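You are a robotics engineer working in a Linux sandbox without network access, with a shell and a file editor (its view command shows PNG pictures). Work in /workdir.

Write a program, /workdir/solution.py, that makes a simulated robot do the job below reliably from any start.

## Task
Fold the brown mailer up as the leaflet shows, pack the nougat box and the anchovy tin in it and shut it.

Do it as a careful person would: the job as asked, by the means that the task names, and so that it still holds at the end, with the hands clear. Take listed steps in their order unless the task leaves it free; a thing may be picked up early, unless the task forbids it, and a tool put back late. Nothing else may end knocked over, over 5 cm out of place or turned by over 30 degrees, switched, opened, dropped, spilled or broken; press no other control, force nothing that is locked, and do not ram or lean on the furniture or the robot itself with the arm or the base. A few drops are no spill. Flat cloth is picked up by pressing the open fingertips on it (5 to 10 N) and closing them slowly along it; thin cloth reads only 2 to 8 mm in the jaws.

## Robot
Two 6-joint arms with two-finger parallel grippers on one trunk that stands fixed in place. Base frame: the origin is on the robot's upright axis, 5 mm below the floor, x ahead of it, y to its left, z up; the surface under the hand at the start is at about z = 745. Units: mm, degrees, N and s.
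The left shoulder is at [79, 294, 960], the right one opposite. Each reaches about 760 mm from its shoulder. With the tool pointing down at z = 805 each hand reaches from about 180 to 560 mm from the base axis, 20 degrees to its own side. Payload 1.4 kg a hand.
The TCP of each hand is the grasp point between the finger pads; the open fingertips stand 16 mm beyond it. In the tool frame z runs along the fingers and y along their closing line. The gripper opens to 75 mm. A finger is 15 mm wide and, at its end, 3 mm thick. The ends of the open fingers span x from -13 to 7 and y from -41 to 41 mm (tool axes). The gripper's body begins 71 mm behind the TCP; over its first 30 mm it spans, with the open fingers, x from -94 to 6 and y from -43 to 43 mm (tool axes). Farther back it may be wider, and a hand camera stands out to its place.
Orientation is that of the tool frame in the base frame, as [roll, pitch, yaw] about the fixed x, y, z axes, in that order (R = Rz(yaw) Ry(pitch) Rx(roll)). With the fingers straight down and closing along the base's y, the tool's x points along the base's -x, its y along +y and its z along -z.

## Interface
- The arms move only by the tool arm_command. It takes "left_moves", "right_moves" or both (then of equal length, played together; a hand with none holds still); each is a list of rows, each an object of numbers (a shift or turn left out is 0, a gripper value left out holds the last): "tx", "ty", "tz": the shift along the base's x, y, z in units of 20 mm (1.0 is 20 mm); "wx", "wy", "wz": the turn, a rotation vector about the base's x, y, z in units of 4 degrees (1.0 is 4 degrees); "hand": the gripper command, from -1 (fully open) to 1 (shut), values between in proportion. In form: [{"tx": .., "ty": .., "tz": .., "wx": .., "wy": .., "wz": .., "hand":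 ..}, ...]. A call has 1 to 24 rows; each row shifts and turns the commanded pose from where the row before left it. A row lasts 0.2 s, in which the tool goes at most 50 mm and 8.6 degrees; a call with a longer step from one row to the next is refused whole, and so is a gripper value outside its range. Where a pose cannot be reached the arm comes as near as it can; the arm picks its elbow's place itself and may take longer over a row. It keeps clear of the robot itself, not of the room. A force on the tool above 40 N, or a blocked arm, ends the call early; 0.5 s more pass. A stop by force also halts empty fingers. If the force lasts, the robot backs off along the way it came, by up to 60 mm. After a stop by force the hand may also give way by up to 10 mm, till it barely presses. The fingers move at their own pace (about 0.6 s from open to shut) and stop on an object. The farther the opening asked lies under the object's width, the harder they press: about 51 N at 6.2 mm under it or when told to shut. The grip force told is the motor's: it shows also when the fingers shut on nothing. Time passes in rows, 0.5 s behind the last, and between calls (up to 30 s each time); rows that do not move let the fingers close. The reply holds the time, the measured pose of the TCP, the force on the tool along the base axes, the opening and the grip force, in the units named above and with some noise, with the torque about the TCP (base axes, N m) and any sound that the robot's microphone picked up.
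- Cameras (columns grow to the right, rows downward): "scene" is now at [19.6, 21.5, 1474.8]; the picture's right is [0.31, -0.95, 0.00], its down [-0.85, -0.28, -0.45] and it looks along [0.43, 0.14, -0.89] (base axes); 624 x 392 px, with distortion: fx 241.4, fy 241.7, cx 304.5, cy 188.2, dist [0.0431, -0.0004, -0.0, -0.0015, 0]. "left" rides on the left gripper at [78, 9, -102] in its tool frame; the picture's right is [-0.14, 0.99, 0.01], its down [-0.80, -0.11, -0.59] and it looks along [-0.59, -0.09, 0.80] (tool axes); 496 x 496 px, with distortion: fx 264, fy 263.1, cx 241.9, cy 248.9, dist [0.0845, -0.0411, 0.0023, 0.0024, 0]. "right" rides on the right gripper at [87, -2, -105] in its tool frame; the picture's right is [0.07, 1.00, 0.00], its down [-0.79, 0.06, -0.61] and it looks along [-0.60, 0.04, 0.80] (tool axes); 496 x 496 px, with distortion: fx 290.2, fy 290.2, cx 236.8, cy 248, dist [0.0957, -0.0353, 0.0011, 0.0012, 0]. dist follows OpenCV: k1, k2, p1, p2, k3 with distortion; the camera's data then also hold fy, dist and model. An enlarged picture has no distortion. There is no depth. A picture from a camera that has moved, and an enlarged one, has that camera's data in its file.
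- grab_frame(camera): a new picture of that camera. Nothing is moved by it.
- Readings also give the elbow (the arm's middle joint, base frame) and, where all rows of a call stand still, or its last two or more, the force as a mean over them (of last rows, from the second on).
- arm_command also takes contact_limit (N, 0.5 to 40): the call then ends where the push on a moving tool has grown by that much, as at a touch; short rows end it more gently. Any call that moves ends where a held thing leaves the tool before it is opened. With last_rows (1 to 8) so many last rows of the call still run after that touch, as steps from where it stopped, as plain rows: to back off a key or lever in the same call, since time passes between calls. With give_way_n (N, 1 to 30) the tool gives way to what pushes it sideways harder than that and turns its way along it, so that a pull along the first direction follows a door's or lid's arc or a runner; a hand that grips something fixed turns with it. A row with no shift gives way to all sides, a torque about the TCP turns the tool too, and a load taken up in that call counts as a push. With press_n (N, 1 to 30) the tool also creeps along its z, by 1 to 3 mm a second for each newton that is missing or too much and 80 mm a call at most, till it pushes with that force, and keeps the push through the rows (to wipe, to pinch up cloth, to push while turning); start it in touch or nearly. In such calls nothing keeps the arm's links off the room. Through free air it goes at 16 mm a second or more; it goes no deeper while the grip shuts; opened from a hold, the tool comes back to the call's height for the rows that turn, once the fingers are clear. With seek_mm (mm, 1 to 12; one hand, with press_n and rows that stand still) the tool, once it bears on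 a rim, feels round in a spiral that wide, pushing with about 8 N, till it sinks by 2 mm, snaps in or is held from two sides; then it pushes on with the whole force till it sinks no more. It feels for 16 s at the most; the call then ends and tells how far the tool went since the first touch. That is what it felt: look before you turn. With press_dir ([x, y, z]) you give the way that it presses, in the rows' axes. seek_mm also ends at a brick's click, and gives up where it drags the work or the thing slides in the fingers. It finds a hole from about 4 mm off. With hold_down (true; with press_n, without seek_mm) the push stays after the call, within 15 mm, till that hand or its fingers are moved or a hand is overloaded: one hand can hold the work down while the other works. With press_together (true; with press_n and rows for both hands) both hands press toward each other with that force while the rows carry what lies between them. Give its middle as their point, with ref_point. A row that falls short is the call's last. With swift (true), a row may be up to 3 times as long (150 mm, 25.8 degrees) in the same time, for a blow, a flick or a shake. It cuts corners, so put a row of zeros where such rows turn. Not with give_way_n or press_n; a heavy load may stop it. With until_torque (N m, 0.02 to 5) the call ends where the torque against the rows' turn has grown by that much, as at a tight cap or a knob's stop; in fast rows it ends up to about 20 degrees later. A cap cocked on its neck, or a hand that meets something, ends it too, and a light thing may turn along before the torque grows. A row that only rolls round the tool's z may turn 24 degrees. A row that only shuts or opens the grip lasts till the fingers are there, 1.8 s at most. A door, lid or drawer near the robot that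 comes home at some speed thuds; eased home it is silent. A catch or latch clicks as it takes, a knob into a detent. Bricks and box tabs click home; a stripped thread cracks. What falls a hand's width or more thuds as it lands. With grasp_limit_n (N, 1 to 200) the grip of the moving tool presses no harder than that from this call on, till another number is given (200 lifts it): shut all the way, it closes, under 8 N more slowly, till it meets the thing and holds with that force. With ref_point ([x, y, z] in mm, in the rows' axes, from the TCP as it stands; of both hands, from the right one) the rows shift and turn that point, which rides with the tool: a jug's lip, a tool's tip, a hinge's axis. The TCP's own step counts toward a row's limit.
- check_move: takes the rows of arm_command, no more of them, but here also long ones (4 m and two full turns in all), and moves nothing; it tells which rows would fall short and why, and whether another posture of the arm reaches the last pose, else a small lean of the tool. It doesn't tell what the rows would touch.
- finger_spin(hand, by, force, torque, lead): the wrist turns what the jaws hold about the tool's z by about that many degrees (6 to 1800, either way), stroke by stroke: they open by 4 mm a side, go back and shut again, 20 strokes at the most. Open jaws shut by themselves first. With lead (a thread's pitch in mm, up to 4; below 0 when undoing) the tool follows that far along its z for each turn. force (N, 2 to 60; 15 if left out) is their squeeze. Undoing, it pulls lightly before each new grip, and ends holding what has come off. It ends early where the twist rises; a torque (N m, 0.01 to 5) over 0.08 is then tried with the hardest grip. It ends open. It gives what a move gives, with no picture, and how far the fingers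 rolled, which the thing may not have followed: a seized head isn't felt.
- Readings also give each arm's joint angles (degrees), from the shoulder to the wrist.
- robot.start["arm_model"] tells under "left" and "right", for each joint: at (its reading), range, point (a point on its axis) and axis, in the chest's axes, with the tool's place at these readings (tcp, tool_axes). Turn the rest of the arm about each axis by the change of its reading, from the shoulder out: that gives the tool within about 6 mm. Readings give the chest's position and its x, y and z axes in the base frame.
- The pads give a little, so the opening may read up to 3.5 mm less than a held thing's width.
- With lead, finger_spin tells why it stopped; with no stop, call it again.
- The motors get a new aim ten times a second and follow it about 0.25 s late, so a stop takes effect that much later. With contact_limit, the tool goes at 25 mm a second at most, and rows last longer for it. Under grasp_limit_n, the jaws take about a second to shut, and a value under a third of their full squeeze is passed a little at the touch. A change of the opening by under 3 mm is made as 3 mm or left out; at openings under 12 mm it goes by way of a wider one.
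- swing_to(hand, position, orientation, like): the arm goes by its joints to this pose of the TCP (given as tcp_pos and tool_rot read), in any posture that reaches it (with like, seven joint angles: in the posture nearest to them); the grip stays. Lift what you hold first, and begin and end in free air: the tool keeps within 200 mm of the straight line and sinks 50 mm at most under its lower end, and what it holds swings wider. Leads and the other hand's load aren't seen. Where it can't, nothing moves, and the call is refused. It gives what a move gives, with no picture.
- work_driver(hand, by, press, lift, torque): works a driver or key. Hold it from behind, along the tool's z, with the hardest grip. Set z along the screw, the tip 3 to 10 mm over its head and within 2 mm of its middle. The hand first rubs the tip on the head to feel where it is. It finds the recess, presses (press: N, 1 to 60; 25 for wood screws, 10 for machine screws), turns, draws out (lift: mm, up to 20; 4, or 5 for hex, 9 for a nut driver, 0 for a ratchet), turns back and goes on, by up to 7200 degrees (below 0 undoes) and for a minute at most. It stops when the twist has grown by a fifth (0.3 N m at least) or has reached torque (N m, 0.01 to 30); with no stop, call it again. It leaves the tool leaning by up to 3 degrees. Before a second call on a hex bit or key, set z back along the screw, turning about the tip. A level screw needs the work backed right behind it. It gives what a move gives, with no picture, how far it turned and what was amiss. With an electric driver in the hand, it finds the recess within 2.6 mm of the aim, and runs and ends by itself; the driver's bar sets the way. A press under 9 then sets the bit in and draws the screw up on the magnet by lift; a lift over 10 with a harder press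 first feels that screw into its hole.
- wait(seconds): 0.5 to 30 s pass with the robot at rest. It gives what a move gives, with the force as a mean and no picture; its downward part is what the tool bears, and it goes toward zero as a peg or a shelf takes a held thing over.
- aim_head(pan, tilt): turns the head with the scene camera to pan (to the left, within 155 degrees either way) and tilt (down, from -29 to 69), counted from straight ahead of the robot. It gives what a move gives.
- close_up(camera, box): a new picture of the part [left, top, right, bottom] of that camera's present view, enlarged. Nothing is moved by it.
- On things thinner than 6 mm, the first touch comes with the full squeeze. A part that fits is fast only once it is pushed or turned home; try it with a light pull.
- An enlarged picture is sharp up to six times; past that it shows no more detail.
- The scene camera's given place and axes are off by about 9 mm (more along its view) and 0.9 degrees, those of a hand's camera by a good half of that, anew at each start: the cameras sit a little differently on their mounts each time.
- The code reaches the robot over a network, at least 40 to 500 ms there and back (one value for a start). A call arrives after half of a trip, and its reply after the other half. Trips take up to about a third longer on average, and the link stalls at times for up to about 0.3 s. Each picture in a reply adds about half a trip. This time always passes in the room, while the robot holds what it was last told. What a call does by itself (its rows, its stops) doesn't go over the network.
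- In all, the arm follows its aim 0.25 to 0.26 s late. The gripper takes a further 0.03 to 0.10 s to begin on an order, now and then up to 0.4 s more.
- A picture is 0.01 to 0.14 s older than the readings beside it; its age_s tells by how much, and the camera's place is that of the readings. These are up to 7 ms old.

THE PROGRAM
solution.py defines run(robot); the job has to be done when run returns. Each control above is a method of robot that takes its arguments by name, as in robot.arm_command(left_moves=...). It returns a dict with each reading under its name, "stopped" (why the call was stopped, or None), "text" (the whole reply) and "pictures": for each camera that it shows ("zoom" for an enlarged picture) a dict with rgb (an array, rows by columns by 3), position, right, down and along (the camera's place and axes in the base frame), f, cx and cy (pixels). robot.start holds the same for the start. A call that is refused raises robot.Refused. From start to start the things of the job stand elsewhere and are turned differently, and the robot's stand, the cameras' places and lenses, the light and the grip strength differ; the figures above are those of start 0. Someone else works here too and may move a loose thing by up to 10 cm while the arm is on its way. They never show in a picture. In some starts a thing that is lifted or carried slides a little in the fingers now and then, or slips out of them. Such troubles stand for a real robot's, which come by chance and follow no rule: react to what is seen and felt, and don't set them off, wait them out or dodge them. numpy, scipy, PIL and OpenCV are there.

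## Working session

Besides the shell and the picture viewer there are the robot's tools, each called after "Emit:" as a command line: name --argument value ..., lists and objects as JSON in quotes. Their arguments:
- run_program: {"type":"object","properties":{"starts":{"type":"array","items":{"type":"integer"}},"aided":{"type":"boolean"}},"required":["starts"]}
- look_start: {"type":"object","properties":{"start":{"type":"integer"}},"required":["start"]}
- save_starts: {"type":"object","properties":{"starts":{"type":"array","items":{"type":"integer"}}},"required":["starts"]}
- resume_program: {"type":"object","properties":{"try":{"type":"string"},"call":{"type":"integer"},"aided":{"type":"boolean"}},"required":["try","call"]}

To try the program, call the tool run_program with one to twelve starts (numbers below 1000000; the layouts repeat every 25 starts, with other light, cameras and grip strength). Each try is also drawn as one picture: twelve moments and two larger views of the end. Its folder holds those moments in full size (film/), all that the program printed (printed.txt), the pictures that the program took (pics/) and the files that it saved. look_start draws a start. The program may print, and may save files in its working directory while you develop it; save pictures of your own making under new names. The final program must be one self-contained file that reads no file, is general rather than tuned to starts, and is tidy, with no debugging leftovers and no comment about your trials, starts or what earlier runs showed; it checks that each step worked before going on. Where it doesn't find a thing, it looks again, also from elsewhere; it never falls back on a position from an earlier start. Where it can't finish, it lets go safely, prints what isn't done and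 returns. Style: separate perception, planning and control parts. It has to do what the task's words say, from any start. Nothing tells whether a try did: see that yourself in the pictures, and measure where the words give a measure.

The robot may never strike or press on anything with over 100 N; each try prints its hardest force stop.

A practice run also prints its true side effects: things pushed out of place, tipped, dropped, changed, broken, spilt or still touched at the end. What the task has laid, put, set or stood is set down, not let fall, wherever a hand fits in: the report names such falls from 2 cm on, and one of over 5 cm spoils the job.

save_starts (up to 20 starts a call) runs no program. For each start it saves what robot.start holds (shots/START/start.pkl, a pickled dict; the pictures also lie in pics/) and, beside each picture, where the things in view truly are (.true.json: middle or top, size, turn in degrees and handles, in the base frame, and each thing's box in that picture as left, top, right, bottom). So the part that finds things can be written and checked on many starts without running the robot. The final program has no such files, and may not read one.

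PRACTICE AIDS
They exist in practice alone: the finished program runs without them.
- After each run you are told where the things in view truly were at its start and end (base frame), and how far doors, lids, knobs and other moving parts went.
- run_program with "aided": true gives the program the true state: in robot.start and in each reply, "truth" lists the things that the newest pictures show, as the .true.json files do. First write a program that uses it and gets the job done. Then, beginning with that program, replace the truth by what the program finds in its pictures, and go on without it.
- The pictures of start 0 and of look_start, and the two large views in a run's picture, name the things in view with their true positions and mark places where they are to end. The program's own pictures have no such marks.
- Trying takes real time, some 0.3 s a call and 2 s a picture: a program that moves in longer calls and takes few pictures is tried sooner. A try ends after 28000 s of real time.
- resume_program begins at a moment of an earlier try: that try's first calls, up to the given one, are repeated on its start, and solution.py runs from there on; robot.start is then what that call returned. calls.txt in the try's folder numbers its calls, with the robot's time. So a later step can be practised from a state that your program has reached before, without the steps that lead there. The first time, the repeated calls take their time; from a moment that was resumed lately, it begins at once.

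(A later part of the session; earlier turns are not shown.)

```bash
cd /workdir && cat src/f_job.py
```

```text
# ======================================================================================
# The job
# ======================================================================================

class Job:
    """Takes the steps in the leaflet's order, and looks after each operation whether it has worked."""

    def __init__(self, robot):
        self.body = Body(robot)
        self.eyes, self.hands = Eyes(self.body), Hands(self.body)
        self.mailer = self.table = self.stations = None
        self.packets = {}
        self.locked = set(CREASES)  # the creases that cannot have changed

    @property
    def models(self):
        return [arm.model for arm in self.body.arms.values()]

    def steps(self):
        return [("find the mailer and calibrate the arms on it", self.get_bearings),
                ("make room for the work", self.make_room),
                ("lay the blank straight", self.lay_straight),
                ("raise the front wall", self.raise_front_wall),
                ("raise the back wall", self.raise_back_wall),
                ("fold in the ears", self.fold_ears),
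                ("roll in the right side", lambda: self.roll_in("right")),
                ("roll in the left side", lambda: self.roll_in("left")),
                ("seat the tabs", self.seat_tabs),
                ("fold the lid's wings", self.fold_wings),
                ("fold the tuck flap", self.fold_tuck),
                ("pack the nougat box", lambda: self.pack("nougat box")),
                ("pack the anchovy tin", lambda: self.pack("anchovy tin")),
                ("shut the lid", self.shut)]

    def achieve(self, done, operation, tries=3, at=None, mishap=None):
        """Repeats an operation, at a station if it needs one, till its result is seen."""
        reason = "it did not take"
        for _ in range(tries):
            if done():
                return
            if at:
                self.move_to(at)
            try:
                operation()
                self.hands.rest()
            except Trouble as trouble:
                reason = str(trouble)
                self.hands.trace(f"TROUBLE {str(trouble)[:90]}\n")
                self.hands.withdraw()
            self.look(mishap)
        if not done():
            raise Trouble(reason)

    # --- Looking

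    def look(self, mishap=None):
        """Finds the mailer's state, starting from what is expected, from what was before and from a likely mishap."""
        before, expected = self.mailer, self.hands.mailer
        guesses = [expected, before] + ([before.folded(mishap)] if mishap else [])
        moved = [name for name in CREASES if abs(expected.angles[name] - before.angles[name]) > 8 and name not in self.locked]
        for margin in (25, 110):
            picture = CardPicture(self.eyes.zoom(np.vstack(before.outlines() + expected.outlines()), margin), expected, self.table)
            seen, support = track(picture, guesses, moved, self.locked)
            self.seen(seen, support, picture)
            if support > 0.7:
                self.mailer = self.hands.mailer = seen
                return
        raise Trouble("the mailer cannot be made out")

    def angle(self, *creases):
        return sum(self.mailer.angles[name] for name in creases)

    def stands_at(self, station, distance, turn):
        return np.linalg.norm(self.mailer.centre - station.centre) < distance and abs(wrap(self.mailer.yaw - station.yaw)) < turn

    def search(self, find, what):
        """Looks for something straight ahead, and failing that with the head turned."""
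        found = find(self.eyes.whole())
        for pan, tilt in ((30, 55), (-25, 55), (5, 50)):
            if found is None:
                self.eyes.aim(pan, tilt)
                found = find(self.eyes.whole())
                self.eyes.aim()
                self.eyes.whole()
        if found is None:
            raise Trouble(f"the {what} is not to be seen")
        return found

    def spot(self, name, near):
        """The packet as a close view shows it near some place, or None."""
        inside = np.all(abs((near.foot - self.mailer.centre) @ self.mailer.axes)[:2] < (85, 50)) and not self.mailer.spread
        foot = packed_place(self.mailer, name).foot if inside else near.foot
        return find_packet(self.eyes.zoom(near.rim, 50), name, foot, (260, 260), 1.5)

    def find_packet(self, name):
        def find(view):
            return next(filter(None, (self.spot(name, rough) for rough in packet_candidates(view, name, self.table))), None)

        self.hands.stand_aside()
        self.packets[name] = self.search(find, name)

    def find_blank(self):
        def find(view):
            rough = find_blank(view, 742)
            return rough and self.eyes.level_on(rough)

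        self.hands.stand_aside()
        self.mailer = self.hands.mailer = self.search(find, "mailer")

    # --- Getting ready

    def calibrate_arm(self, arm):
        sightings = []
        for way in viewpoints(arm.hand, self.mailer):
            arm.move(replace(arm.aloft(way, self.mailer.centre[2] + 70), speed=40, by_joints=True))
            sightings.append(self.eyes.sighting(arm))
            if len(sightings) == 3:
                arm.model, _ = calibrate(arm.model, sightings, self.mailer)
        self.hands.rest(arm)
        self.hands.stand_aside()
        for _ in range(2):
            arm.model, misfits = calibrate(arm.model, sightings, self.mailer)
        self.hands.trace(f"cal {arm.hand} {misfits} {arm.model.offsets} {arm.model.shift}\n")
        return np.sum(misfits < 3) >= 8

    def get_bearings(self):
        self.eyes.aim()
        waiting = list(self.body.arms.values())
        for arm in waiting * 2:
            with suppress(Trouble):
                if arm in waiting:
                    self.body.swing(arm, vec(215, 400 * SIDE[arm.hand], 960))
                    waiting.remove(arm)
        self.find_blank()
        for arm in self.body.arms.values():
            for _ in range(3):
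                blank = self.mailer
                calibrated = self.calibrate_arm(arm)
                self.look()
                if calibrated and self.stands_at(blank, 3, 1):
                    break
            else:
                raise Trouble(f"the {arm.hand} hand's pictures do not agree")
        shift = np.mean([model.shift for model in self.models], axis=0)
        for model in self.models:
            model.shift -= shift
        self.eyes.mount[:3] -= shift @ self.eyes.frame.R
        self.mailer.centre -= shift

    def make_room(self):
        halves = [vec(490, y, self.mailer.centre[2]) + rectangle(620, 620) for y in (-300, 340)]
        self.table = Table([self.eyes.zoom(half) for half in halves], self.mailer)
        for name in WARES:
            self.find_packet(name)
        self.table.clear_of(self.packets.values())
        self.stations = Stations(self.table, self.mailer)
        self.hands.trace(f"stations {[s.centre[:2].tolist() for s in vars(self.stations).values()]}\n")
        room = workspace(self.table, self.mailer, self.stations)
        for name in WARES:
            self.achieve(lambda: self.table.lookup(room, self.packets[name].rim).min() > 5, lambda: self.park(name, room))

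    def park(self, name, room):
        packet, others = self.packets[name], [other for other in self.packets.values() if other.name != name]
        for place in parking_places(self.table, room, packet, others):
            if self.choose_grasp(packet, place)[0] > min(5, self.choose_grasp(packet, packet)[0] - 3):
                return self.carry(name, place)
        raise Trouble(f"there is no place for the {name}")

    def drag_toward(self, goal):
        most = 60 / max(60, abs(wrap(goal.yaw - self.mailer.yaw)))
        for share in (1, 0.7, 0.4, 0.2):
            stage = self.mailer.toward(goal, share * most)
            paths = drag_paths(self.models, self.table, self.mailer, stage)
            if paths:
                return self.hands.drag(paths, stage)
        raise Trouble("the blank is out of reach")

    def lay_straight(self):
        turning, walls = self.stations.turning, self.stations.walls

        def goal():
            if self.stands_at(walls, np.inf, 15):
                return walls
            return turning if self.stands_at(turning, 35, 360) else replace(turning, yaw=self.mailer.yaw)

        self.achieve(lambda: self.stands_at(walls, 15, 6), lambda: self.drag_toward(goal()), 14)

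    # --- The goods

    def choose_grasp(self, start, end):
        return choose_grasp(self.models, self.table, start, end)

    def hover_over(self, name, place):
        """Brings a hand over a packet, which its camera then places exactly. Gives the grasp for it."""
        for _ in range(4):
            packet = self.packets[name]
            worth, grasp = self.choose_grasp(packet, place)
            if worth == -np.inf:
                raise Trouble(f"the {name} is out of reach")
            arm = self.body.arms[grasp.hand]
            self.hands.rest(self.body.arms[OTHER[grasp.hand]])
            arm.move(*self.hands.travel(arm, grasp.way(packet, 0, width=75).above(45), 200))
            seen = find_packet(self.eyes.from_hand(arm), name, packet.foot, (260, 260), 1.5)
            self.saw(packet, seen, grasp, worth)
            if seen is None:
                self.hands.rest()
                self.find_packet(name)
                continue
            self.packets[name] = seen
            if np.linalg.norm(seen.foot - packet.foot) < 15 and abs(wrap(seen.yaw - packet.yaw, 180)) < 8:
                return grasp
        raise Trouble(f"the {name} does not stay where it is seen")

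    def carry(self, name, place):
        grasp = self.hover_over(name, place)
        arm, packet = self.body.arms[grasp.hand], self.packets[name]
        obstacles = np.vstack([*map(points_along, self.mailer.outlines()),
                               *(other.rim + WARES[other.name].size[2] * Z for other in self.packets.values() if other is not packet)])
        lift, *onward = (arm.aloft(way, 0) for way in grasp.route(packet, place, obstacles))
        self.hands.pick(arm, grasp.way(packet, 0), lift)
        try:
            arm.move(*onward, Way(rows=2))
        except Trouble:
            arm.move(replace(lift, p=vec(*lift.p[:2], arm.here.p[2])))
            self.hands.put(arm, grasp.way(packet, 0))
            raise
        self.hands.note("carried", arm, 1)
        self.hands.put(arm, grasp.way(place, 1))
        self.hands.rest()
        self.hands.stand_aside()
        seen = self.spot(name, place)
        self.saw(place, seen)
        if seen is None:
            raise Trouble(f"the {name} is not where it was put")
        self.packets[name] = seen

    def pack(self, name):
        def packed():
            offset = abs((self.packets[name].foot - packed_place(self.mailer, name).foot) @ self.mailer.axes)
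            return np.all(offset < (76 - WARES[name].size[0] / 2, 12, 1))

        self.achieve(packed, lambda: self.carry(name, packed_place(self.mailer, name)), 5, at=self.stations.packing)

    # --- The mailer

    def move_to(self, station):
        self.achieve(lambda: self.stands_at(station, 16, 6), lambda: self.hands.shift(self.stations.route(self.mailer, station)))

    def raise_front_wall(self):
        hands = self.hands
        self.locked -= set(carried_by("front wall"))
        self.achieve(lambda: self.angle("front wall") > 14, lambda: hands.pry_up(hands.left, "front wall", 26, 35), 4)
        self.achieve(lambda: self.angle("front wall") > 80, hands.push_front_wall)

    def raise_back_wall(self):
        def operation():
            if not self.stands_at(self.stations.walls, 25, 9):
                hands.shift([self.stations.walls])
            elif self.angle("back wall", "lid", "tuck") < 15 and self.angle("back wall") < 35:
                hands.pry_up(hands.left, "tuck", 26)
            else:
                hands.raise_back_wall()

        hands = self.hands
        self.locked -= {name for name in carried_by("back wall") if "wing" not in name}
        self.achieve(lambda: self.angle("back wall") > 78, operation, 7)

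    def fold_ears(self):
        def open_ears(side):
            return [end for end in ("front", "back") if self.angle(f"{side} {end} ear") < 72]

        for side in SIDE:
            self.achieve(lambda: not open_ears(side), lambda: self.hands.fold_ears(side, open_ears(side)), at=self.stations.sides)

    def roll_in(self, side):
        def operation():
            if self.angle("back wall") < 84.5:
                self.hands.draw_back_wall(self.hands.left)
            else:
                self.hands.roll_side(side)

        self.locked -= set(carried_by(f"{side} outer wall"))
        self.achieve(lambda: self.angle(f"{side} outer wall") > 80 and self.angle(f"{side} wall top", f"{side} inner wall") > 150,
                     operation, 5, at=self.stations.sides, mishap=on_side(side, HALF_ROLLED))

    def seat_tabs(self):
        clicks, turns = self.body.clicks, cycle(sorted(SIDE, key=self.body.clicks.get))
        self.achieve(lambda: sum(clicks.values()) >= 4, lambda: self.hands.seat_tabs(next(turns)), 4, at=self.stations.sides)
        for side in SIDE:
            self.mailer = self.hands.mailer = self.mailer.folded(on_side(side, ROLLED))
            self.locked |= set(on_side(side, ROLLED))

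    def fold_wings(self):
        for side in SIDE:
            self.locked.remove(f"{side} lid wing")
            self.achieve(lambda: self.angle(f"{side} lid wing") > 86.5, lambda: self.hands.fold_wing(side), at=self.stations.sides)

    def fold_tuck(self):
        self.achieve(lambda: self.angle("tuck") > 55, self.hands.fold_tuck, at=self.stations.packing)

    def shut(self):
        felt_home = [False]
        self.achieve(lambda: felt_home[-1] and self.angle("back wall", "lid") > 171, lambda: felt_home.append(self.hands.shut()),
                     mishap=AJAR)


def run(robot):
    job = Job(robot)
    steps = job.steps()
    for index, (_, step) in enumerate(steps):
        try:
            step()
        except Trouble as trouble:
            print(f"Stopped: {trouble}. Not done: {'; '.join(name for name, _ in steps[index:])}.")
            return
    print("The mailer is folded, packed and shut.")
```

```bash
cd /workdir && cat src/d_control.py src/e_hands.py
```

```text
# ======================================================================================
# Control
# ======================================================================================

class Arm:
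    """Turns waypoints into command rows that allow for the joints' friction and softness."""

    def __init__(self, body, hand):
        self.body, self.hand, self.model = body, hand, ArmModel(hand)
        self.width = body.readings[f"{hand}_grip_width"]
        self.astray = False  # a move has fallen short, so the commanded pose is in doubt
        self.start_from(*self.read_pose())

    def start_from(self, p, R):
        self.command = (p, R)
        self.aim = inverse(self.hand, p, R)
        self.trend, self.load = np.zeros(6), np.zeros(6)

    def read_pose(self):
        readings = self.body.readings
        return (vec(*readings[f"{self.hand}_tcp_pos"]),
                Rotation.from_euler("xyz", readings[f"{self.hand}_tool_rot"], degrees=True).as_matrix())

    @property
    def joints(self):
        return inverse(self.hand, *self.read_pose())

    @property
    def opening(self):
        return self.body.readings[f"{self.hand}_grip_width"]

    @property
    def felt(self):
        return self.body.readings[f"{self.hand}_ft_force"]

    @property
    def here(self):
        return Way(*self.model.pose(self.joints))

    @property
    def goal(self):
        return Way(*self.model.pose(self.aim))

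    @property
    def sample(self):
        return self.aim, self.load, self.width

    def reach(self, p, R):
        q = self.model.joints(p, R)
        if q is None:
            raise Trouble(f"the {self.hand} hand cannot reach {np.round(p)}")
        return q

    def aloft(self, way, level):
        """The pose raised to a level, and drawn toward the ready pose as far as the arm's reach demands."""
        turn = rotvec(DOWN @ way.R.T)
        for t in np.linspace(0, 1, 41):
            raised = replace(way, p=vec(*(way.p + t * (READY[self.hand] - way.p))[:2], max(level, way.p[2])), R=rot(t * turn) @ way.R)
            if self.model.joints(raised.p, raised.R) is not None:
                return raised
        raise Trouble(f"the {self.hand} hand cannot get above {np.round(way.p)}")

    def samples(self, ways):
        """Joint angles, load and opening for each row along the waypoints."""
        samples = []
        (p0, R0), q0, load0, width0 = self.model.pose(self.aim), self.aim, self.load, self.width
        for way in ways:
            p, R = p0 if way.p is None else way.p, R0 if way.R is None else way.R
            load = np.r_[load0[:3] if way.force is None else way.force, load0[3:] if way.torque is None else way.torque]
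            width = width0 if way.width is None else way.width
            q, turn = q0 if way.p is None else self.reach(p, R), rotvec(R @ R0.T)
            count = max(way.rows, np.linalg.norm(p - p0) / way.speed, np.linalg.norm(turn) / way.turn,
                        way.by_joints * np.linalg.norm(q - q0) / 7)
            count = int(np.ceil(count))
            for t in np.arange(1, count + 1) / count:
                straight = None if way.by_joints else self.model.joints(p0 + t * (p - p0), rot(t * turn) @ R0)
                samples.append((q0 + t * (q - q0) if straight is None else straight, load0 + t * (load - load0), width0 + t * (width - width0)))
            p0, R0, q0, load0, width0 = p, R, q, load, width
        return samples

    def row(self, q, load, width):
        self.trend = np.clip(self.trend + (q - self.aim) / 0.12, -1, 1)
        self.aim, self.load, self.width = q, load, width
        unloaded, give = q + JOINT_FRICTION * self.trend - JOINT_SAG, np.degrees(jacobian(self.hand, q).T @ load / JOINT_STIFFNESS)
        for part in np.linspace(1, 0.5, 11):
            p, R = forward(self.hand, np.clip(unloaded + part * give, JOINT_LOW + 0.7, JOINT_HIGH - 0.7))
            if clear_of_trunk(self.hand, p, R):
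                break
        shift, turn = p - self.command[0], rotvec(R @ self.command[1].T)
        share = 1 / max(1, np.linalg.norm(shift) / 49, np.linalg.norm(turn) / 8.4)
        shift, turn = share * shift, share * turn
        self.command = (self.command[0] + shift, rot(turn) @ self.command[1])
        values = (*shift / 20, *turn / 4, np.clip(1 - width / 37.5, -1, 1))
        return dict(zip(("tx", "ty", "tz", "wx", "wy", "wz", "hand"), map(float, values)))

    def move(self, *ways, **options):
        self.body.move({self: ways}, **options)

    def follow(self, ways, **options):
        self.body.follow({self: ways}, **options)


class Body:
    """The robot: its latest readings and its two arms."""

    def __init__(self, robot):
        self.robot, self.readings = robot, robot.start
        self.busy, self.clicks = "left", dict.fromkeys(SIDE, 0)  # the hand that moved last, and the clicks that each has made
        self.arms = {hand: Arm(self, hand) for hand in SIDE}

    def call(self, control, **arguments):
        try:
            reply = getattr(self.robot, control)(**arguments)
        except self.robot.Refused as refusal:
            raise Trouble(f"{control} was refused: {refusal}") from None
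        if "left_tcp_pos" in reply:
            self.readings = reply
        self.clicks[self.busy] += str(reply.get("heard")).count("click")
        return reply

    def wait(self, seconds):
        self.call("wait", seconds=seconds)

    def move(self, plans, **options):
        """Plays the waypoints of one arm or of both together."""
        samples = {arm: arm.samples(ways) for arm, ways in plans.items()}
        self.busy = next(iter(plans)).hand
        while any(samples.values()):
            count = min(24, max(map(len, samples.values())))
            rows = {arm: [(arm.row(*(todo[i] if i < len(todo) else arm.sample)), dict(vars(arm))) for i in range(count)]
                    for arm, todo in samples.items()}
            reply = self.call("arm_command", **{f"{arm.hand}_moves": [row for row, _ in rows[arm]] for arm in rows}, **options)
            cut = re.search(r"(?:stopped in|out of reach.*?) row (\d+)", reply["text"])
            count = int(cut[1]) if cut else count
            for arm in rows:
                vars(arm).update(rows[arm][count - 1][1])
                del samples[arm][:count]
            if cut or reply["stopped"]:
                self.recover(reply["stopped"])
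                samples = {arm: [arm.sample] * 3 + samples.get(arm, []) for arm in self.arms.values()}

    def recover(self, stop):
        """A stop leaves both arms limp where they are. The move may go on only if it was card giving way in the jaws."""
        harmless = "left the tool" in str(stop)
        for arm in self.arms.values():
            arm.astray = True
            if harmless:
                arm.command = arm.read_pose()
            elif stop:
                arm.start_from(*arm.read_pose())
        if not harmless:
            raise Trouble(f"a move was cut short: {stop or 'out of reach'}")

    def follow(self, plans, most=6, **options):
        """Goes from waypoint to waypoint, and pushes harder the more a hand lags behind."""
        efforts = {arm: np.zeros(3) for arm in plans}
        for ways in zip(*plans.values()):
            for arm in plans:
                lag = arm.goal.p - arm.here.p
                efforts[arm] = np.clip(efforts[arm] + np.clip(0.15 * (lag - np.clip(lag, -1, 1)), -1.5, 1.5), -most, most)
            self.move({arm: [replace(way, force=way.force + efforts[arm])] for arm, way in zip(plans, ways)}, **options)

    def swing(self, arm, p):
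        """Swings through free air to a place, which also makes the commanded pose known exactly."""
        self.call("swing_to", hand=arm.hand, position=p.tolist(), orientation=[180, 0, 180])
        arm.start_from(p, DOWN)
        arm.astray = False


# ======================================================================================
# Control: what the hands do to the mailer and the goods
# ======================================================================================

CREASE_SET = 0.58  # a crease that is held bent for some seconds keeps this share of the bend


class Hands:
    """The single operations. Each starts from the mailer as last seen and leaves it as it is expected to be."""

    def __init__(self, body):
        self.body = body
        self.left, self.right = self.body.arms["left"], self.body.arms["right"]
        self.mailer = None

    # --- Basic moves

    def travel(self, arm, way, height=150):
        """Waypoints through free air to a pose, passing over the work at this height or more."""
        level = self.mailer.centre[2] + height
        return [replace(arm.aloft(arm.goal, level), speed=35), replace(arm.aloft(way, level), speed=40, by_joints=True),
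                replace(way, speed=30)]

    def rest(self, *arms):
        away = [arm for arm in arms or (self.left, self.right) if np.linalg.norm(arm.goal.p - READY[arm.hand]) > 1]
        if away:
            self.body.move({arm: self.travel(arm, Way(READY[arm.hand], DOWN), 200) for arm in away})
        for arm in away:
            if arm.astray:
                self.body.swing(arm, READY[arm.hand])

    def stand_aside(self):
        """Takes both hands out of the head's view of the table."""
        self.body.move({arm: [Way(vec(290, 420 * SIDE[hand], 1110), tilted(hand, 0, 60, 25), speed=45, by_joints=True)]
                        for hand, arm in self.body.arms.items()})

    def withdraw(self):
        """Lets go of whatever the hands hold or press, and draws them back."""
        for arm in sorted((self.left, self.right), key=lambda arm: np.linalg.norm(arm.load)):
            for _ in range(3):
                with suppress(Trouble):
                    here = arm.aloft(arm.here, 0)
                    arm.move(replace(here, rows=3, **SLACK), Way(width=min(75, arm.opening + 14 * (arm.opening > 1.5)), rows=4),
                             arm.aloft(here.back(70, speed=10), 0))
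                    self.rest(arm)
                    break

    def expect(self, angles):
        self.mailer = self.mailer.folded(angles)

    def press(self, arm, way, force):
        """Presses the fingertips down, and no harder than it takes for the force to be felt."""
        arm.move(*self.travel(arm, way.above(15)), replace(way, speed=6), Way(force=-0.7 * force * Z, rows=4))
        arm.move(Way(force=-min(force, 1.75 * force - arm.felt[2]) * Z, rows=2))

    def lift_off(self, arm):
        arm.move(Way(rows=4, **SLACK), arm.goal.above(15, speed=8))

    def take(self, arm, grip, opening=55, approach=45):
        """Closes the jaws on a panel's faces."""
        way = grip.way(self.mailer, width=opening, **SLACK)
        arm.move(way.back(approach), replace(way, speed=12), Way(width=0, rows=5), Way(rows=3), grasp_limit_n=35)
        if not 0.8 < arm.opening < 9:
            raise Trouble(f"the jaws missed the {grip.panel}")

    def carry(self, arm, grip, state, **load):
        state = self.mailer.folded(state) if isinstance(state, dict) else state
        arm.move(*grip.path(self.mailer, state, arm.load[:3], **load))
        self.mailer = state

    def let_go(self, arm, opening=40, retreat=45):
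        arm.move(Way(rows=3, **SLACK), Way(width=opening, rows=3), Way(), arm.goal.back(retreat, speed=15))

    def pry_up(self, arm, name, goal, along=0.0):
        """Raises a flat flap off the table by rocking the spanning jaws about the finger at its crease."""
        span = Span.across(self.mailer, name, along)
        down = span.way(-3, 75, width=75)
        angle = self.mailer.angles[name]
        arm.move(*self.travel(arm, down.above(12 + span.depth * sin(angle))), Way(), replace(down, speed=4),
                 span.way(-3, 75, 22, 3, rows=3), Way())
        while angle < goal:
            arm.move(span.way(-3, span.depth * cos(angle) + 4, 24, 3 if angle < 5 else 0, width=0), Way(rows=8), grasp_limit_n=12)
            opening = arm.opening
            stroke = min(13 + 1.2 * angle, 55)
            arm.move(*span.swing(-3, stroke, opening, 24, stroke / 16))
            self.body.wait(4)
            self.note(f"stroke {opening} {self.body.readings[arm.hand+'_grip_force']}", arm, 1)
            slipped = arm.opening < opening - 15
            arm.move(span.way(stroke, 72, 16, width=72, rows=3), Way())
            if slipped:
                break
            angle += 0.9 * (CREASE_SET * (angle + stroke + 3) - angle)
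            arm.move(*span.swing(stroke, -3, 72, 16))
        arm.move(Way(rows=3, **SLACK), arm.goal.back(8, speed=4), arm.goal.back(65, speed=20))
        self.expect({name: angle})

    def push_round(self, arm, push, goal, tool=None, dwell=6, most=22):
        """Pushes a panel round to an angle, as hard as it takes, and holds it there for the crease to set."""
        effort, ahead = np.zeros(3), push.angle_of(arm.goal.p)
        for _ in range(50):
            angle = push.angle_of(arm.here.p)
            lag = push.lag(arm.here.p, ahead)
            effort = np.clip(effort + np.clip(0.17 * (lag - np.clip(lag, -1, 1) * (0, 1.5, 1.5)), -1.5, 1.5), -3, (most, 3, 3))
            ahead = min(ahead + 12, angle + 20, goal)
            arm.move(Way(push.at(ahead), tool and tool(ahead), push.frame(ahead) @ effort, rows=2))
            angle > 125 and self.trace(f"{angle:.0f}/{effort[0]:.0f}")
            dwell -= angle > goal - 5 or effort[0] == most
            if dwell < 0:
                break
        self.note("pushed", arm, 1)
        rest = CREASE_SET * angle
        arm.move(*[Way(push.at(a), tool and tool(a), max(0, a - rest) / (angle - rest) * push.frame(a) @ effort)
                   for a in np.linspace(angle, rest - 8, 10)])

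    def drag(self, paths, goal):
        """Slides and turns the flat blank under two fingertips."""
        plans = dict(zip((self.left, self.right), paths))
        self.body.move({arm: self.travel(arm, ways[0].above(15, **SLACK), 80) for arm, ways in plans.items()})
        self.body.move({arm: [replace(ways[0], speed=5, **SLACK), Way(force=-7 * Z, rows=3)] for arm, ways in plans.items()})
        self.body.follow({arm: ways + ways[-1:] * 2 for arm, ways in plans.items()}, most=vec(4, 4, 0))
        self.note(f"drag {(paths[0][0].p-self.mailer.centre)@self.mailer.axes} to {goal.centre[:2]} {goal.yaw:.0f}", self.left), self.note(f"drag {(paths[1][0].p-self.mailer.centre)@self.mailer.axes}", self.right)
        self.body.move({arm: [replace(arm.aloft(arm.here, 0), rows=3, **SLACK), arm.aloft(arm.here, goal.centre[2] + 30)] for arm in plans})
        self.mailer = goal

    # --- The folds

    def push_front_wall(self):
        arm, axes = self.right, self.mailer.axes
        push = Push.on(self.mailer, "front wall", (-30, -102))

        def tool(angle):
            return axes @ rot(np.interp(angle, (60, 150), (58, 28)) * X) @ rot(-22 * Y) @ DOWN

        self.hold_base(self.left, (-25, 15), 35)
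        outside = Way(self.mailer.at(-30, -135, 0), tool(0), width=0)
        arm.move(*self.travel(arm, outside.above(25), 120), replace(outside, speed=5),
                 Way(self.mailer.at(-30, -98, 0), force=-1.5 * Z, speed=5), Way(rows=2), Way(push.at(18), speed=4, **SLACK))
        self.push_round(arm, push, 162, tool, most=14)
        arm.move(arm.goal.back(60))
        self.lift_off(self.left)
        self.expect({"front wall": 90, "left front ear": -38, "right front ear": -38})

    def hold_base(self, arm, point, lean, pitch=20):
        self.press(arm, Way(self.mailer.at(*point, CARD / 2), rot(-SIDE[arm.hand] * lean * X) @ rot(-pitch * Y) @ DOWN, width=0), 24)

    def lift_lid(self):
        arm = self.left
        self.expect({"tuck": self.mailer.angles["tuck"] + 10})
        grip = Grip("tuck", (0, 247), -60, -1)
        arm.move(*self.travel(arm, grip.way(self.mailer).back(45), 70))
        self.take(arm, grip, 45)
        for wall, lid, tuck, pull, pause in ((8, 2, 33, 6, 0), (45, 15, 5, 7, 3), (80, 15, -15, 7, 5), (48, 8, -8, 0, 0)):
            along = self.mailer.axes @ vec(0, cos(wall + lid + 15), sin(wall + lid + 15))
            self.carry(arm, grip, {"back wall": wall, "lid": lid, "tuck": tuck}, force=pull * along)
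            if pause:
                self.body.wait(pause)
        self.let_go(arm, retreat=75)

    def push_back_wall(self):
        arm, axes = self.left, self.mailer.axes
        push = Push.on(self.mailer, "back wall", (-10, 109))
        start = Way(push.at(max(45, self.mailer.angles["back wall"] - 10)) + 15 * axes[:, 1], axes @ rot(-58 * X) @ rot(-22 * Y) @ DOWN, width=0)
        behind = replace(start, p=self.mailer.at(-10, 260, 60))
        over = behind.above(110, R=rot(25 * axes[:, 0]) @ start.R)
        arm.move(*self.travel(arm, over, 230), behind, replace(start, speed=15))
        self.push_round(arm, push, 162, dwell=7, most=20)
        self.note("sprung", arm, 2)
        arm.move(behind, over)
        self.expect({"back wall": 87, "lid": -44, "tuck": 0, "left back ear": -35, "right back ear": -35})

    def raise_back_wall(self):
        self.hold_base(self.right, (-15, -13), 18)
        if self.mailer.angles["back wall"] < 35:
            self.lift_lid()
            self.note("lifted", self.left, 2)
        self.push_back_wall()
        self.lift_off(self.right)

    def shift(self, stages):
        """Slides the mailer over the table by its front wall, which is set upright by that."""
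        arm, grip = self.left, Grip("front wall", (-25, -85), 80, 1)
        arm.move(*self.travel(arm, grip.way(self.mailer, width=50).back(60), 210))
        self.take(arm, grip)
        if self.mailer.spread:
            self.carry(arm, grip, {"front wall": 92})
        for stage in stages:
            self.carry(arm, grip, replace(stage, angles=self.mailer.angles))
        self.let_go(arm)

    def fold_ear(self, side, end):
        arm, name = self.body.arms[side], f"{side} {end} ear"
        push = Push.on(self.mailer, name, (-126 * SIDE[side], 67 if end == "back" else -64))

        def tool(angle):
            pitch = np.interp(angle, (0, 100), (17, 0)) if end == "back" else 0
            return rot(25 * unit(np.cross(push.onward(max(angle, 90)), Z))) @ tilted(side, 0, pitch, 75)

        first = self.mailer.angles[name] - 22
        outside = Way(push.at(first, 1.75) + 5 * Z, tool(first), width=0, speed=12)
        arm.move(*self.travel(arm, outside.back(110), 120), Way(), outside, Way(push.at(first - 4), speed=8))
        self.push_round(arm, push, 146, tool, dwell=5, most=6)
        arm.move(arm.goal.back(75, speed=15))
        self.expect({name: 86})

    def fold_ears(self, side, ends):
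        holder = self.body.arms[OTHER[side]]
        self.hold_base(holder, (15 * SIDE[side], 5), 20, 28)
        for end in ends:
            self.fold_ear(side, end)
        self.lift_off(holder)

    def astride(self, arm, y, z, pitch=30):
        """A pose with the jaws astride the hand's own side of the box."""
        return Way(self.mailer.at(-90.5 * SIDE[arm.hand], y, z), self.mailer.axes @ rot(90 * Z) @ rot(-pitch * Y) @ DOWN)

    def clamp(self, arm, way, force):
        over = way.above(self.mailer.centre[2] + 75 - way.p[2], width=45)
        arm.move(*self.travel(arm, over), Way(), replace(way, speed=12), Way(width=22, rows=2), Way(width=0, rows=6), Way(rows=4),
                 grasp_limit_n=force)

    def draw_back_wall(self, arm):
        """Draws the back wall upright by its ear, as the lid's weight makes it sag."""
        hinge, upright = self.mailer.at(*PANELS["back wall"].crease), self.astride(arm, 29, 18, 36)
        turns = [rot((wall - 90) * self.mailer.axes[:, 0]) for wall in np.linspace(self.mailer.angles["back wall"], 89, 8)]
        ways = [Way(hinge + turn @ (upright.p - hinge), turn @ upright.R) for turn in turns]
        self.clamp(arm, ways[0], 35)
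        arm.move(Way(force=-10 * Z, rows=3), *ways)
        self.body.wait(5)
        self.note("upright", arm, 1)
        self.let_go(arm, 30, 70)
        self.expect({"back wall": 88})

    def roll_side(self, side):
        arm, mailer = self.body.arms[side], self.mailer
        holder = self.body.arms[OTHER[side]]
        out = mailer.axes @ PANELS[f"{side} outer wall"].outward
        axis = np.cross(out, Z)

        def outer_finger(u, z, lean, width=0, inward=0, down=0, torque=0, **details):
            turn = rot(-lean * axis)
            return Way(mailer.centre + u * out + z * Z - turn @ out * width / 2, turn @ rot((mailer.yaw + 90) * Z) @ rot(-22 * Y) @ DOWN,
                       -inward * out - down * Z, torque * axis, width, **{"speed": 5, "turn": 4, **details})

        def polar(radius, angle, force=0):
            return outer_finger(93.2 + radius * cos(angle), radius * sin(angle), 58, 0, force * sin(angle), -force * cos(angle), speed=8)

        flat, held = mailer.angles[f"{side} outer wall"] < 30, self.astride(holder, 8, 12)
        self.clamp(holder, held, 35)
        self.note("clamped", holder, 1)
        if flat:
            self.body.move({holder: [held.above(34, speed=5)], arm: self.travel(arm, polar(155, 4), 120)})
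            self.note("lifted", arm, 1)
            arm.move(polar(105, 6))
        holder.move(replace(held, speed=5), Way(force=-10 * Z, rows=3))
        if flat:
            arm.move(polar(102, 15, 0.5), polar(93, 40, 1), polar(82, 65, 1.5), polar(74, 84, 1.5), Way(rows=15), polar(74, 50))
        else:
            arm.move(*self.travel(arm, polar(110, 20), 120))
        arm.move(polar(48, 35), polar(48, 65, 0.5), polar(48, 82, 1.5))
        self.note("outer", arm, 2)
        arm.follow([outer_finger(104, 47, 58, width, 1) for width in (15, 24, 32, 39, 46)], grasp_limit_n=40)
        arm.follow([outer_finger(103, 48, lean, 46, 0, 2 * cos(lean), 0.04) for lean in (48, 38, 28, 18, 8, 0)])
        self.note("over", arm, 1)
        arm.follow([outer_finger(98, z, 0, 46, 0.5, 3, 0.04) for z in (42, 35, 28, 21, 18)])
        self.note("down", arm, 1)
        for widths in ((38, 30, 22, 15), (26, 20, 15), (26, 20, 15)):
            if self.body.clicks[side] < 2:
                arm.follow([outer_finger(96, 17, 0, width, 1) for width in widths], grasp_limit_n=45)
                self.note("shut", arm, 1)
                arm.move(Way(width=0), Way(rows=12))
                self.note("squeezed", arm, 1)
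                self.wipe_down(arm)
        self.let_go(arm, 30, 70)
        self.note("free", arm, 1)
        self.let_go(holder, 30, 80)
        self.expect(on_side(side, ROLLED))

    def wipe_down(self, arm):
        """Wipes a rolled side down between the pads till both its tabs have clicked."""
        way = arm.here
        for depth, force in ((4, 6), (9, 12), (13, 16)):
            if self.body.clicks[arm.hand] < 2 and arm.opening < 12:
                arm.move(way.above(-depth, force=-force * Z, speed=2), Way(rows=3), grasp_limit_n=9)
                self.note("seat", arm, 1)
        arm.move(replace(arm.here, rows=3, **SLACK))

    def seat_tabs(self, side):
        arm = self.body.arms[side]
        self.clamp(arm, self.astride(arm, 8, 34), 9)
        self.wipe_down(arm)
        self.let_go(arm, 30, 70)

    def fold_wing(self, side):
        arm, name = self.body.arms[side], f"{side} lid wing"
        lid, goal = self.mailer.angles["lid"], 155 if self.mailer.angles[name] < 70 else 164

        def finger(wing, give, force=0.0):
            """The wing's edge rides on the finger's flank until it is upright; then the tip wipes it down."""
            turn, shift = self.mailer.folded({name: wing, "lid": lid + give}).placement(name)
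            lean = np.interp(wing, (30, 90), (50, 6))
            R = self.mailer.axes @ rot(90 * Z) @ rot(-40 * Y) @ rot(-lean * SIDE[side] * X) @ DOWN
            if wing <= 90:
                p = turn @ vec(-SIDE[side] * 132, 160, 0) + shift + R @ vec(0, 9 * SIDE[side], np.interp(wing, (50, 90), (24, 18)))
            else:
                p = turn @ vec(-SIDE[side] * 118, 158, -4) + shift
            return Way(p, R, force * turn[:, 2], width=0, speed=8)

        holder, under = self.body.arms[OTHER[side]], finger(-12, 0)
        self.clamp(holder, self.astride(holder, -5, 20), 35)
        holder.move(Way(force=-15 * Z, rows=3))
        arm.move(*self.travel(arm, replace(under, p=under.p - 40 * SIDE[side] * self.mailer.axes[:, 0]), 200), under)
        arm.move(finger(25, 11, 0.5), finger(45, 14, 1), finger(65, 13, 1.5))
        self.note("w65", arm, 1)
        arm.move(finger(90, 6, 2), finger(110, 0, 2.5), finger(130, -8, 2.5), finger(goal, -19, 2.5), Way(rows=20))
        self.note("wend", arm, 1)
        arm.move(finger(140, -18, 1.5), finger(115, -6, 0.5), finger(92, 0), finger(70, 0), finger(70, 0).back(60))
        self.let_go(holder, 30, 70)
        self.expect({name: 90})

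    def fold_tuck(self, goal=120):
        arm = self.left
        grip = Grip("tuck", (0, 247), -60, -1)
        self.hold_base(self.right, (0, -15), 12)
        arm.move(*self.travel(arm, grip.way(self.mailer, width=45).back(45), 200))
        self.take(arm, grip, 45)
        wall = self.mailer.angles["back wall"]
        self.carry(arm, grip, {"lid": 108 - goal - wall, "tuck": goal})
        self.body.wait(5)
        self.note("tucked", arm, 2)
        self.carry(arm, grip, {"lid": 30 - wall, "tuck": CREASE_SET * goal})
        self.let_go(arm, 30, 60)
        self.lift_off(self.right)

    def shut(self):
        """One hand brings the lid down while the other bends the tuck in behind the front wall."""
        left, right, mailer = self.left, self.right, self.mailer
        wall, tuck = mailer.angles["back wall"], min(mailer.angles["tuck"], 80)
        from_front = mailer.axes @ rot(58 * X) @ rot(-22 * Y) @ DOWN

        def on_lid(rise, force=0.0):
            turn, shift = mailer.folded({"lid": rise - wall}).placement("lid")
            R = mailer.axes @ rot(-np.interp(rise, (60, 130), (58, 32)) * X) @ rot(-22 * Y) @ DOWN
            return Way(turn @ vec(0, np.interp(rise, (45, 138), (200, 180)), -4) + shift, R, force * turn[:, 2], width=0, speed=5)

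        def on_tuck(rise, bend, force=0.0):
            turn, shift = mailer.folded({"lid": rise - wall, "tuck": bend}).placement("tuck")
            return Way(turn @ vec(0, 252, -4) + shift, from_front, force * turn[:, 2], width=0, speed=5)

        start = min(wall + mailer.angles["lid"], 138)
        first, stop = on_lid(start - 15), Way(mailer.at(0, -60, 45), from_front, width=0, speed=5)
        left.move(*self.travel(left, replace(first, p=first.p + 45 * mailer.axes[:, 1]), 200), first)
        if start < 115:
            right.move(*self.travel(right, stop.back(25)), stop)
        left.move(*(on_lid(rise, 1) for rise in np.linspace(start, 138, 10)), Way(rows=3))
        self.note("lid138", left, 1)
        if np.linalg.norm(left.here.p - left.goal.p) > 11:
            left.move(on_lid(138, 4), Way(rows=10), on_lid(138, 1.5))
            self.note("lid138", left, 1)
        beside = on_tuck(138, tuck - 25).back(30, speed=15)
        right.move(*([stop.back(70, speed=15), beside] if start < 115 else self.travel(right, beside)))
        for bend in (tuck, 85, 100, 112):
            right.move(on_tuck(138, bend, (bend - tuck) / 20), Way())
        self.note("tuck112", right, 1)
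        for rise in (145, 152, 159):
            self.body.move({left: [on_lid(rise, 2), Way()], right: [on_tuck(rise, 112, 2), Way()]})
        self.note("both159", right, 1)
        right.move(on_tuck(159, 80), on_tuck(159, 80).back(40))
        for rise, force in ((170, 2), (180, 3), (180, 6), (180, 10)):
            left.move(on_lid(rise, force), Way(rows=8))
            self.note(f"home{rise}", left, 1)
        gap = (left.here.p - left.goal.p)[2]
        left.move(Way(rows=4, **SLACK), on_lid(165), on_lid(135), on_lid(135).back(40, speed=15))
        self.expect({"lid": 91, "tuck": 89})
        return gap < 3

    # --- The goods

    def pick(self, arm, way, lift):
        arm.move(way.above(25, width=75), Way(rows=2), replace(way, speed=8), Way(width=0), Way(rows=8), grasp_limit_n=10)
        self.note("picked", arm, 1)
        if 36 < arm.opening < 55:
            arm.move(replace(lift, speed=8), Way(rows=2))
        if not 36 < arm.opening < 55:
            raise Trouble("the jaws do not hold the packet")

    def put(self, arm, way):
        width = arm.opening
        if width < 36:
            raise Trouble("the packet has slipped out of the jaws")
        arm.move(way.above(14, speed=9))
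        arm.follow([way.above(z, **SLACK) for z in (14, 13, 12, 11, 7, 3, 0, -2, -3, -3)])
        self.note("placed", arm, 1)
        arm.move(Way(rows=3, **SLACK), Way(width=min(75, width + 12), rows=3), Way(), replace(arm.aloft(way, way.p[2] + 70), speed=12))
```

```bash
cd /workdir && cat dev/harness.py dev/b.sh
```

```text
import pickle, sys, time, traceback, zlib
np.set_printoptions(precision=1, suppress=True, linewidth=220)
PICS=True; UPTO=99; RESUME=None
class Tap:
    """logs all calls"""
    def __init__(s,robot): s.r=robot; s.start=robot.start; s.Refused=robot.Refused; s.log=[]; s.truth={}; s.last=robot.start; s.tag=None; s.dry=hasattr(type(robot),'put'); s.step=0; s.shown={}
    def __getattr__(s,n):
        def f(**k):
            r=getattr(s.r,n)(**k); e={a:b for a,b in r.items() if a!='pictures'}; e['call']=n; e['kw']=k; e['step']=s.step
            if 'left_tcp_pos' in r: s.last=r
            if n in('grab_frame','close_up'):
                s.truth={t['name'].replace('brown mailer ','').replace(' flap',''):t for t in r.get('truth',[]) or []}
                p=dict(r['pictures']['zoom' if n=='close_up' else k['camera']]); p['cam']=k['camera']; p['tag']=f"{len(s.log)+1}{k['camera'][0]}_{s.tag or ''}"; e['pic']=p; e['state']={a:b for a,b in s.last.items() if a not in('pictures','text','truth')}
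            if n=='arm_command':
                odd=[l for l in r['text'].split('\n') if l and not l.startswith(('time_s','left_','right_','chest','head','left joints','right joints','stops so far'))]
                if odd: print('NOTE',len(s.log)+1,re.sub(r'\(the readings.*?\)|; the commanded pose.*?one|, approached as far as the arm can','',str(odd))[:130],[f.name for f in traceback.extract_stack() if f.name not in('f','call','move','follow','<lambda>')][-2:])
            s.log.append(e); return r
        return f
def short(k): return ''.join(w[0] for w in k.split())
def tidy(s): print(' '.join(s.replace('[ ','[').replace('[ ','[').split()))
def note(self,tag,arm=None,pics=0):
    t=self.body.robot; s=f'. {tag} #{len(t.log)+1} t{t.last["time_s"]:.0f}'
    h,g=arm.here,arm.goal; s+=f' {arm.hand[0]} e{(h.p-g.p).round().astype(int)} F{arm.load[:3].round().astype(int)} w{arm.opening}'
    if pics and PICS:
        T={}
        for c in [arm.hand] if pics==1 else SIDE: t.tag=tag; t.grab_frame(camera=c); T.update(t.truth)
        t.tag=None; m=T.get('brown mailer')
        if m: s+=' | %d %d %d'%(*m['centre'][:2],m['yaw'])+(f" tilt{m['tilt']}" if m['tilt'] else '')
        new={k:v['now'] for k,v in sorted(T.items()) if 'now' in v and abs(v['now']-t.shown.get(k,0))>=1.5}; t.shown.update(new)
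        s+=' '+' '.join(f"{short(k)}={v:.0f}" for k,v in new.items())
    tidy(s)
Hands.note=note
Hands.trace=lambda s,x: print(x,end='' if x.endswith('\n') else ' ') if x.endswith('\n') else None
def seen(j,M,q,pic):
    t=j.body.robot; T=t.truth; t.log[-1]['fit']=dict(vars(M)); t.log[-1]['mount']=j.eyes.mount.copy(); t.log[-1]['guesses']=(dict(vars(j.hands.mailer)),dict(vars(j.mailer)),set(j.locked)); t.log[-1]['pic']['tag']+='look'
    s=f'LOOK #{len(t.log)} t{t.last["time_s"]:.0f} q{q:.2f} {M.centre[0]:.0f} {M.centre[1]:.0f} {M.yaw:.0f}'; m=T.get('brown mailer')
    if m: s+=' (%+.0f %+.0f %+.0f %+.0f)'%(*(M.centre-m['centre']),wrap(M.yaw-m['yaw']))+(f" tilt{m['tilt']}" if m['tilt'] else '')
    for n in CREASES:
        off=n in T and abs(M.angles[n]-T[n]['now'])
        if abs(M.angles[n]-j.mailer.angles[n])>(1 if n in('front wall','back wall') else 4) or off>8 and n not in j.locked: s+=f' {short(n)}={M.angles[n]:.0f}'+(f"({T[n]['now']:.0f})" if off>1.5 else '')
    tidy(s)
def saw(j,a,b,grasp=None,worth=0):
    t=j.body.robot; m=t.truth.get(a.name); t.log[-1]['pic']['tag']+='saw'
    tidy(f"SAW #{len(t.log)} {a.name[:3]} {a.foot} {a.yaw:.0f} -> {b and ((b.foot-a.foot)[:2].round(1).tolist(),round(wrap(b.yaw-a.yaw,180)))} c{find_packet.contrast:.2f} true {m and (m['centre'],m['yaw'],m['tilt'])} "+(f"{grasp.hand} p{grasp.pitch} {np.round(grasp.yaws)} w{worth:.0f}" if grasp else ''))
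Job.seen=seen; Job.saw=saw
def plain(o):
    if type(o).__name__ in('ArmModel','Mailer','Packet','Table','Stations','Grid','View'): return ('@',type(o).__name__,plain(vars(o)))
    if isinstance(o,dict): return {k:plain(v) for k,v in o.items()}
    if isinstance(o,(list,tuple)): return [plain(v) for v in o]
    return o.copy() if isinstance(o,(np.ndarray,set)) else o
def revive(o):
    if isinstance(o,tuple): c=globals()[o[1]]; x=c.__new__(c); x.__dict__.update(revive(o[2])); return x
    if isinstance(o,dict): return {k:revive(v) for k,v in o.items()}
    return [revive(v) for v in o] if isinstance(o,list) else o
def parts(j): return dict(job=j,body=j.body,eyes=j.eyes,hands=j.hands,**j.body.arms)
def snapshot(j):
    if j.eyes.frame: j.eyes.frame.rgb=np.zeros(j.eyes.frame.rgb.shape,'u1')
    return zlib.compress(pickle.dumps({n:plain({k:v for k,v in vars(o).items() if k not in('body','eyes','hands','left','right','robot','readings','arms')}) for n,o in parts(j).items()}))
def go(j):
    t=j.body.robot; first=0
    if RESUME:
        first,blob=RESUME
        for n,d in pickle.loads(zlib.decompress(blob)).items(): vars(parts(j)[n]).update(revive(d))
    for i,(name,step) in list(enumerate(j.steps()))[first:UPTO]:
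        if t.log: t.wait(seconds=.5); t.log[-1]['job']=(i,snapshot(j))
        t.step=i; print(f'== {i} {name} #{len(t.log)} t{t.last["time_s"]:.0f} cpu{time.process_time():.0f}',flush=True); step()
    t.wait(seconds=.5); t.log[-1]['job']=(i+1,snapshot(j)); print('DONE')
def run(robot):
    so=sys.stdout; sys.stdout=open('out.txt','w'); t=Tap(robot)
    try: go(Job(t))
    except Exception: print("EXC",repr(sys.exc_info()[1]),[f"{f.name}:{f.lineno}" for f in traceback.extract_tb(sys.exc_info()[2])[2:]])
    finally:
        sys.stdout.close(); sys.stdout=so
        for e in t.log:
            if 'pic' in e: e['pic']['rgb']=cv2.imencode('.jpg',np.asarray(e['pic']['rgb']),[cv2.IMWRITE_JPEG_QUALITY,96 if 'fit' in e or e['step']<2 or 'saw' in e['pic']['tag'] else 75,cv2.IMWRITE_JPEG_SAMPLING_FACTOR,cv2.IMWRITE_JPEG_SAMPLING_FACTOR_444])[1]
        pickle.dump(t.log,open('log.pkl','wb'))
def stop_at(tag):
    def n(self,t,*a):
        note(self,t,*a)
        if t==tag: raise SystemError
    Hands.note=n
#!/bin/bash
# dev/b.sh 'settings' [run start step]
cd /workdir; cat src/*.py dev/harness.py > solution.py; echo "$1" >> solution.py
if [ -n "$2" ]; then python3 - $2 $3 $4 <<'P'
import sys,glob,pickle
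d=f'runs/{sys.argv[1]}_start{sys.argv[2]}'; L=pickle.load(open(d+'/log.pkl','rb')); i,e=[(i,e) for i,e in enumerate(L) if e.get('job',(-1,))[0]==int(sys.argv[3])][-1]
last=int(open(d+'/calls.txt').read().strip().split('\n')[-1].split()[0])
open('solution.py','a').write(f"RESUME={e['job']!r}\n"); print('resume',d[5:],i+1+last-len(L))
P
fi
python3 -m pyflakes solution.py 2>/dev/null | grep -v "redefinition\|multiple"; python3 -c "import solution"
```

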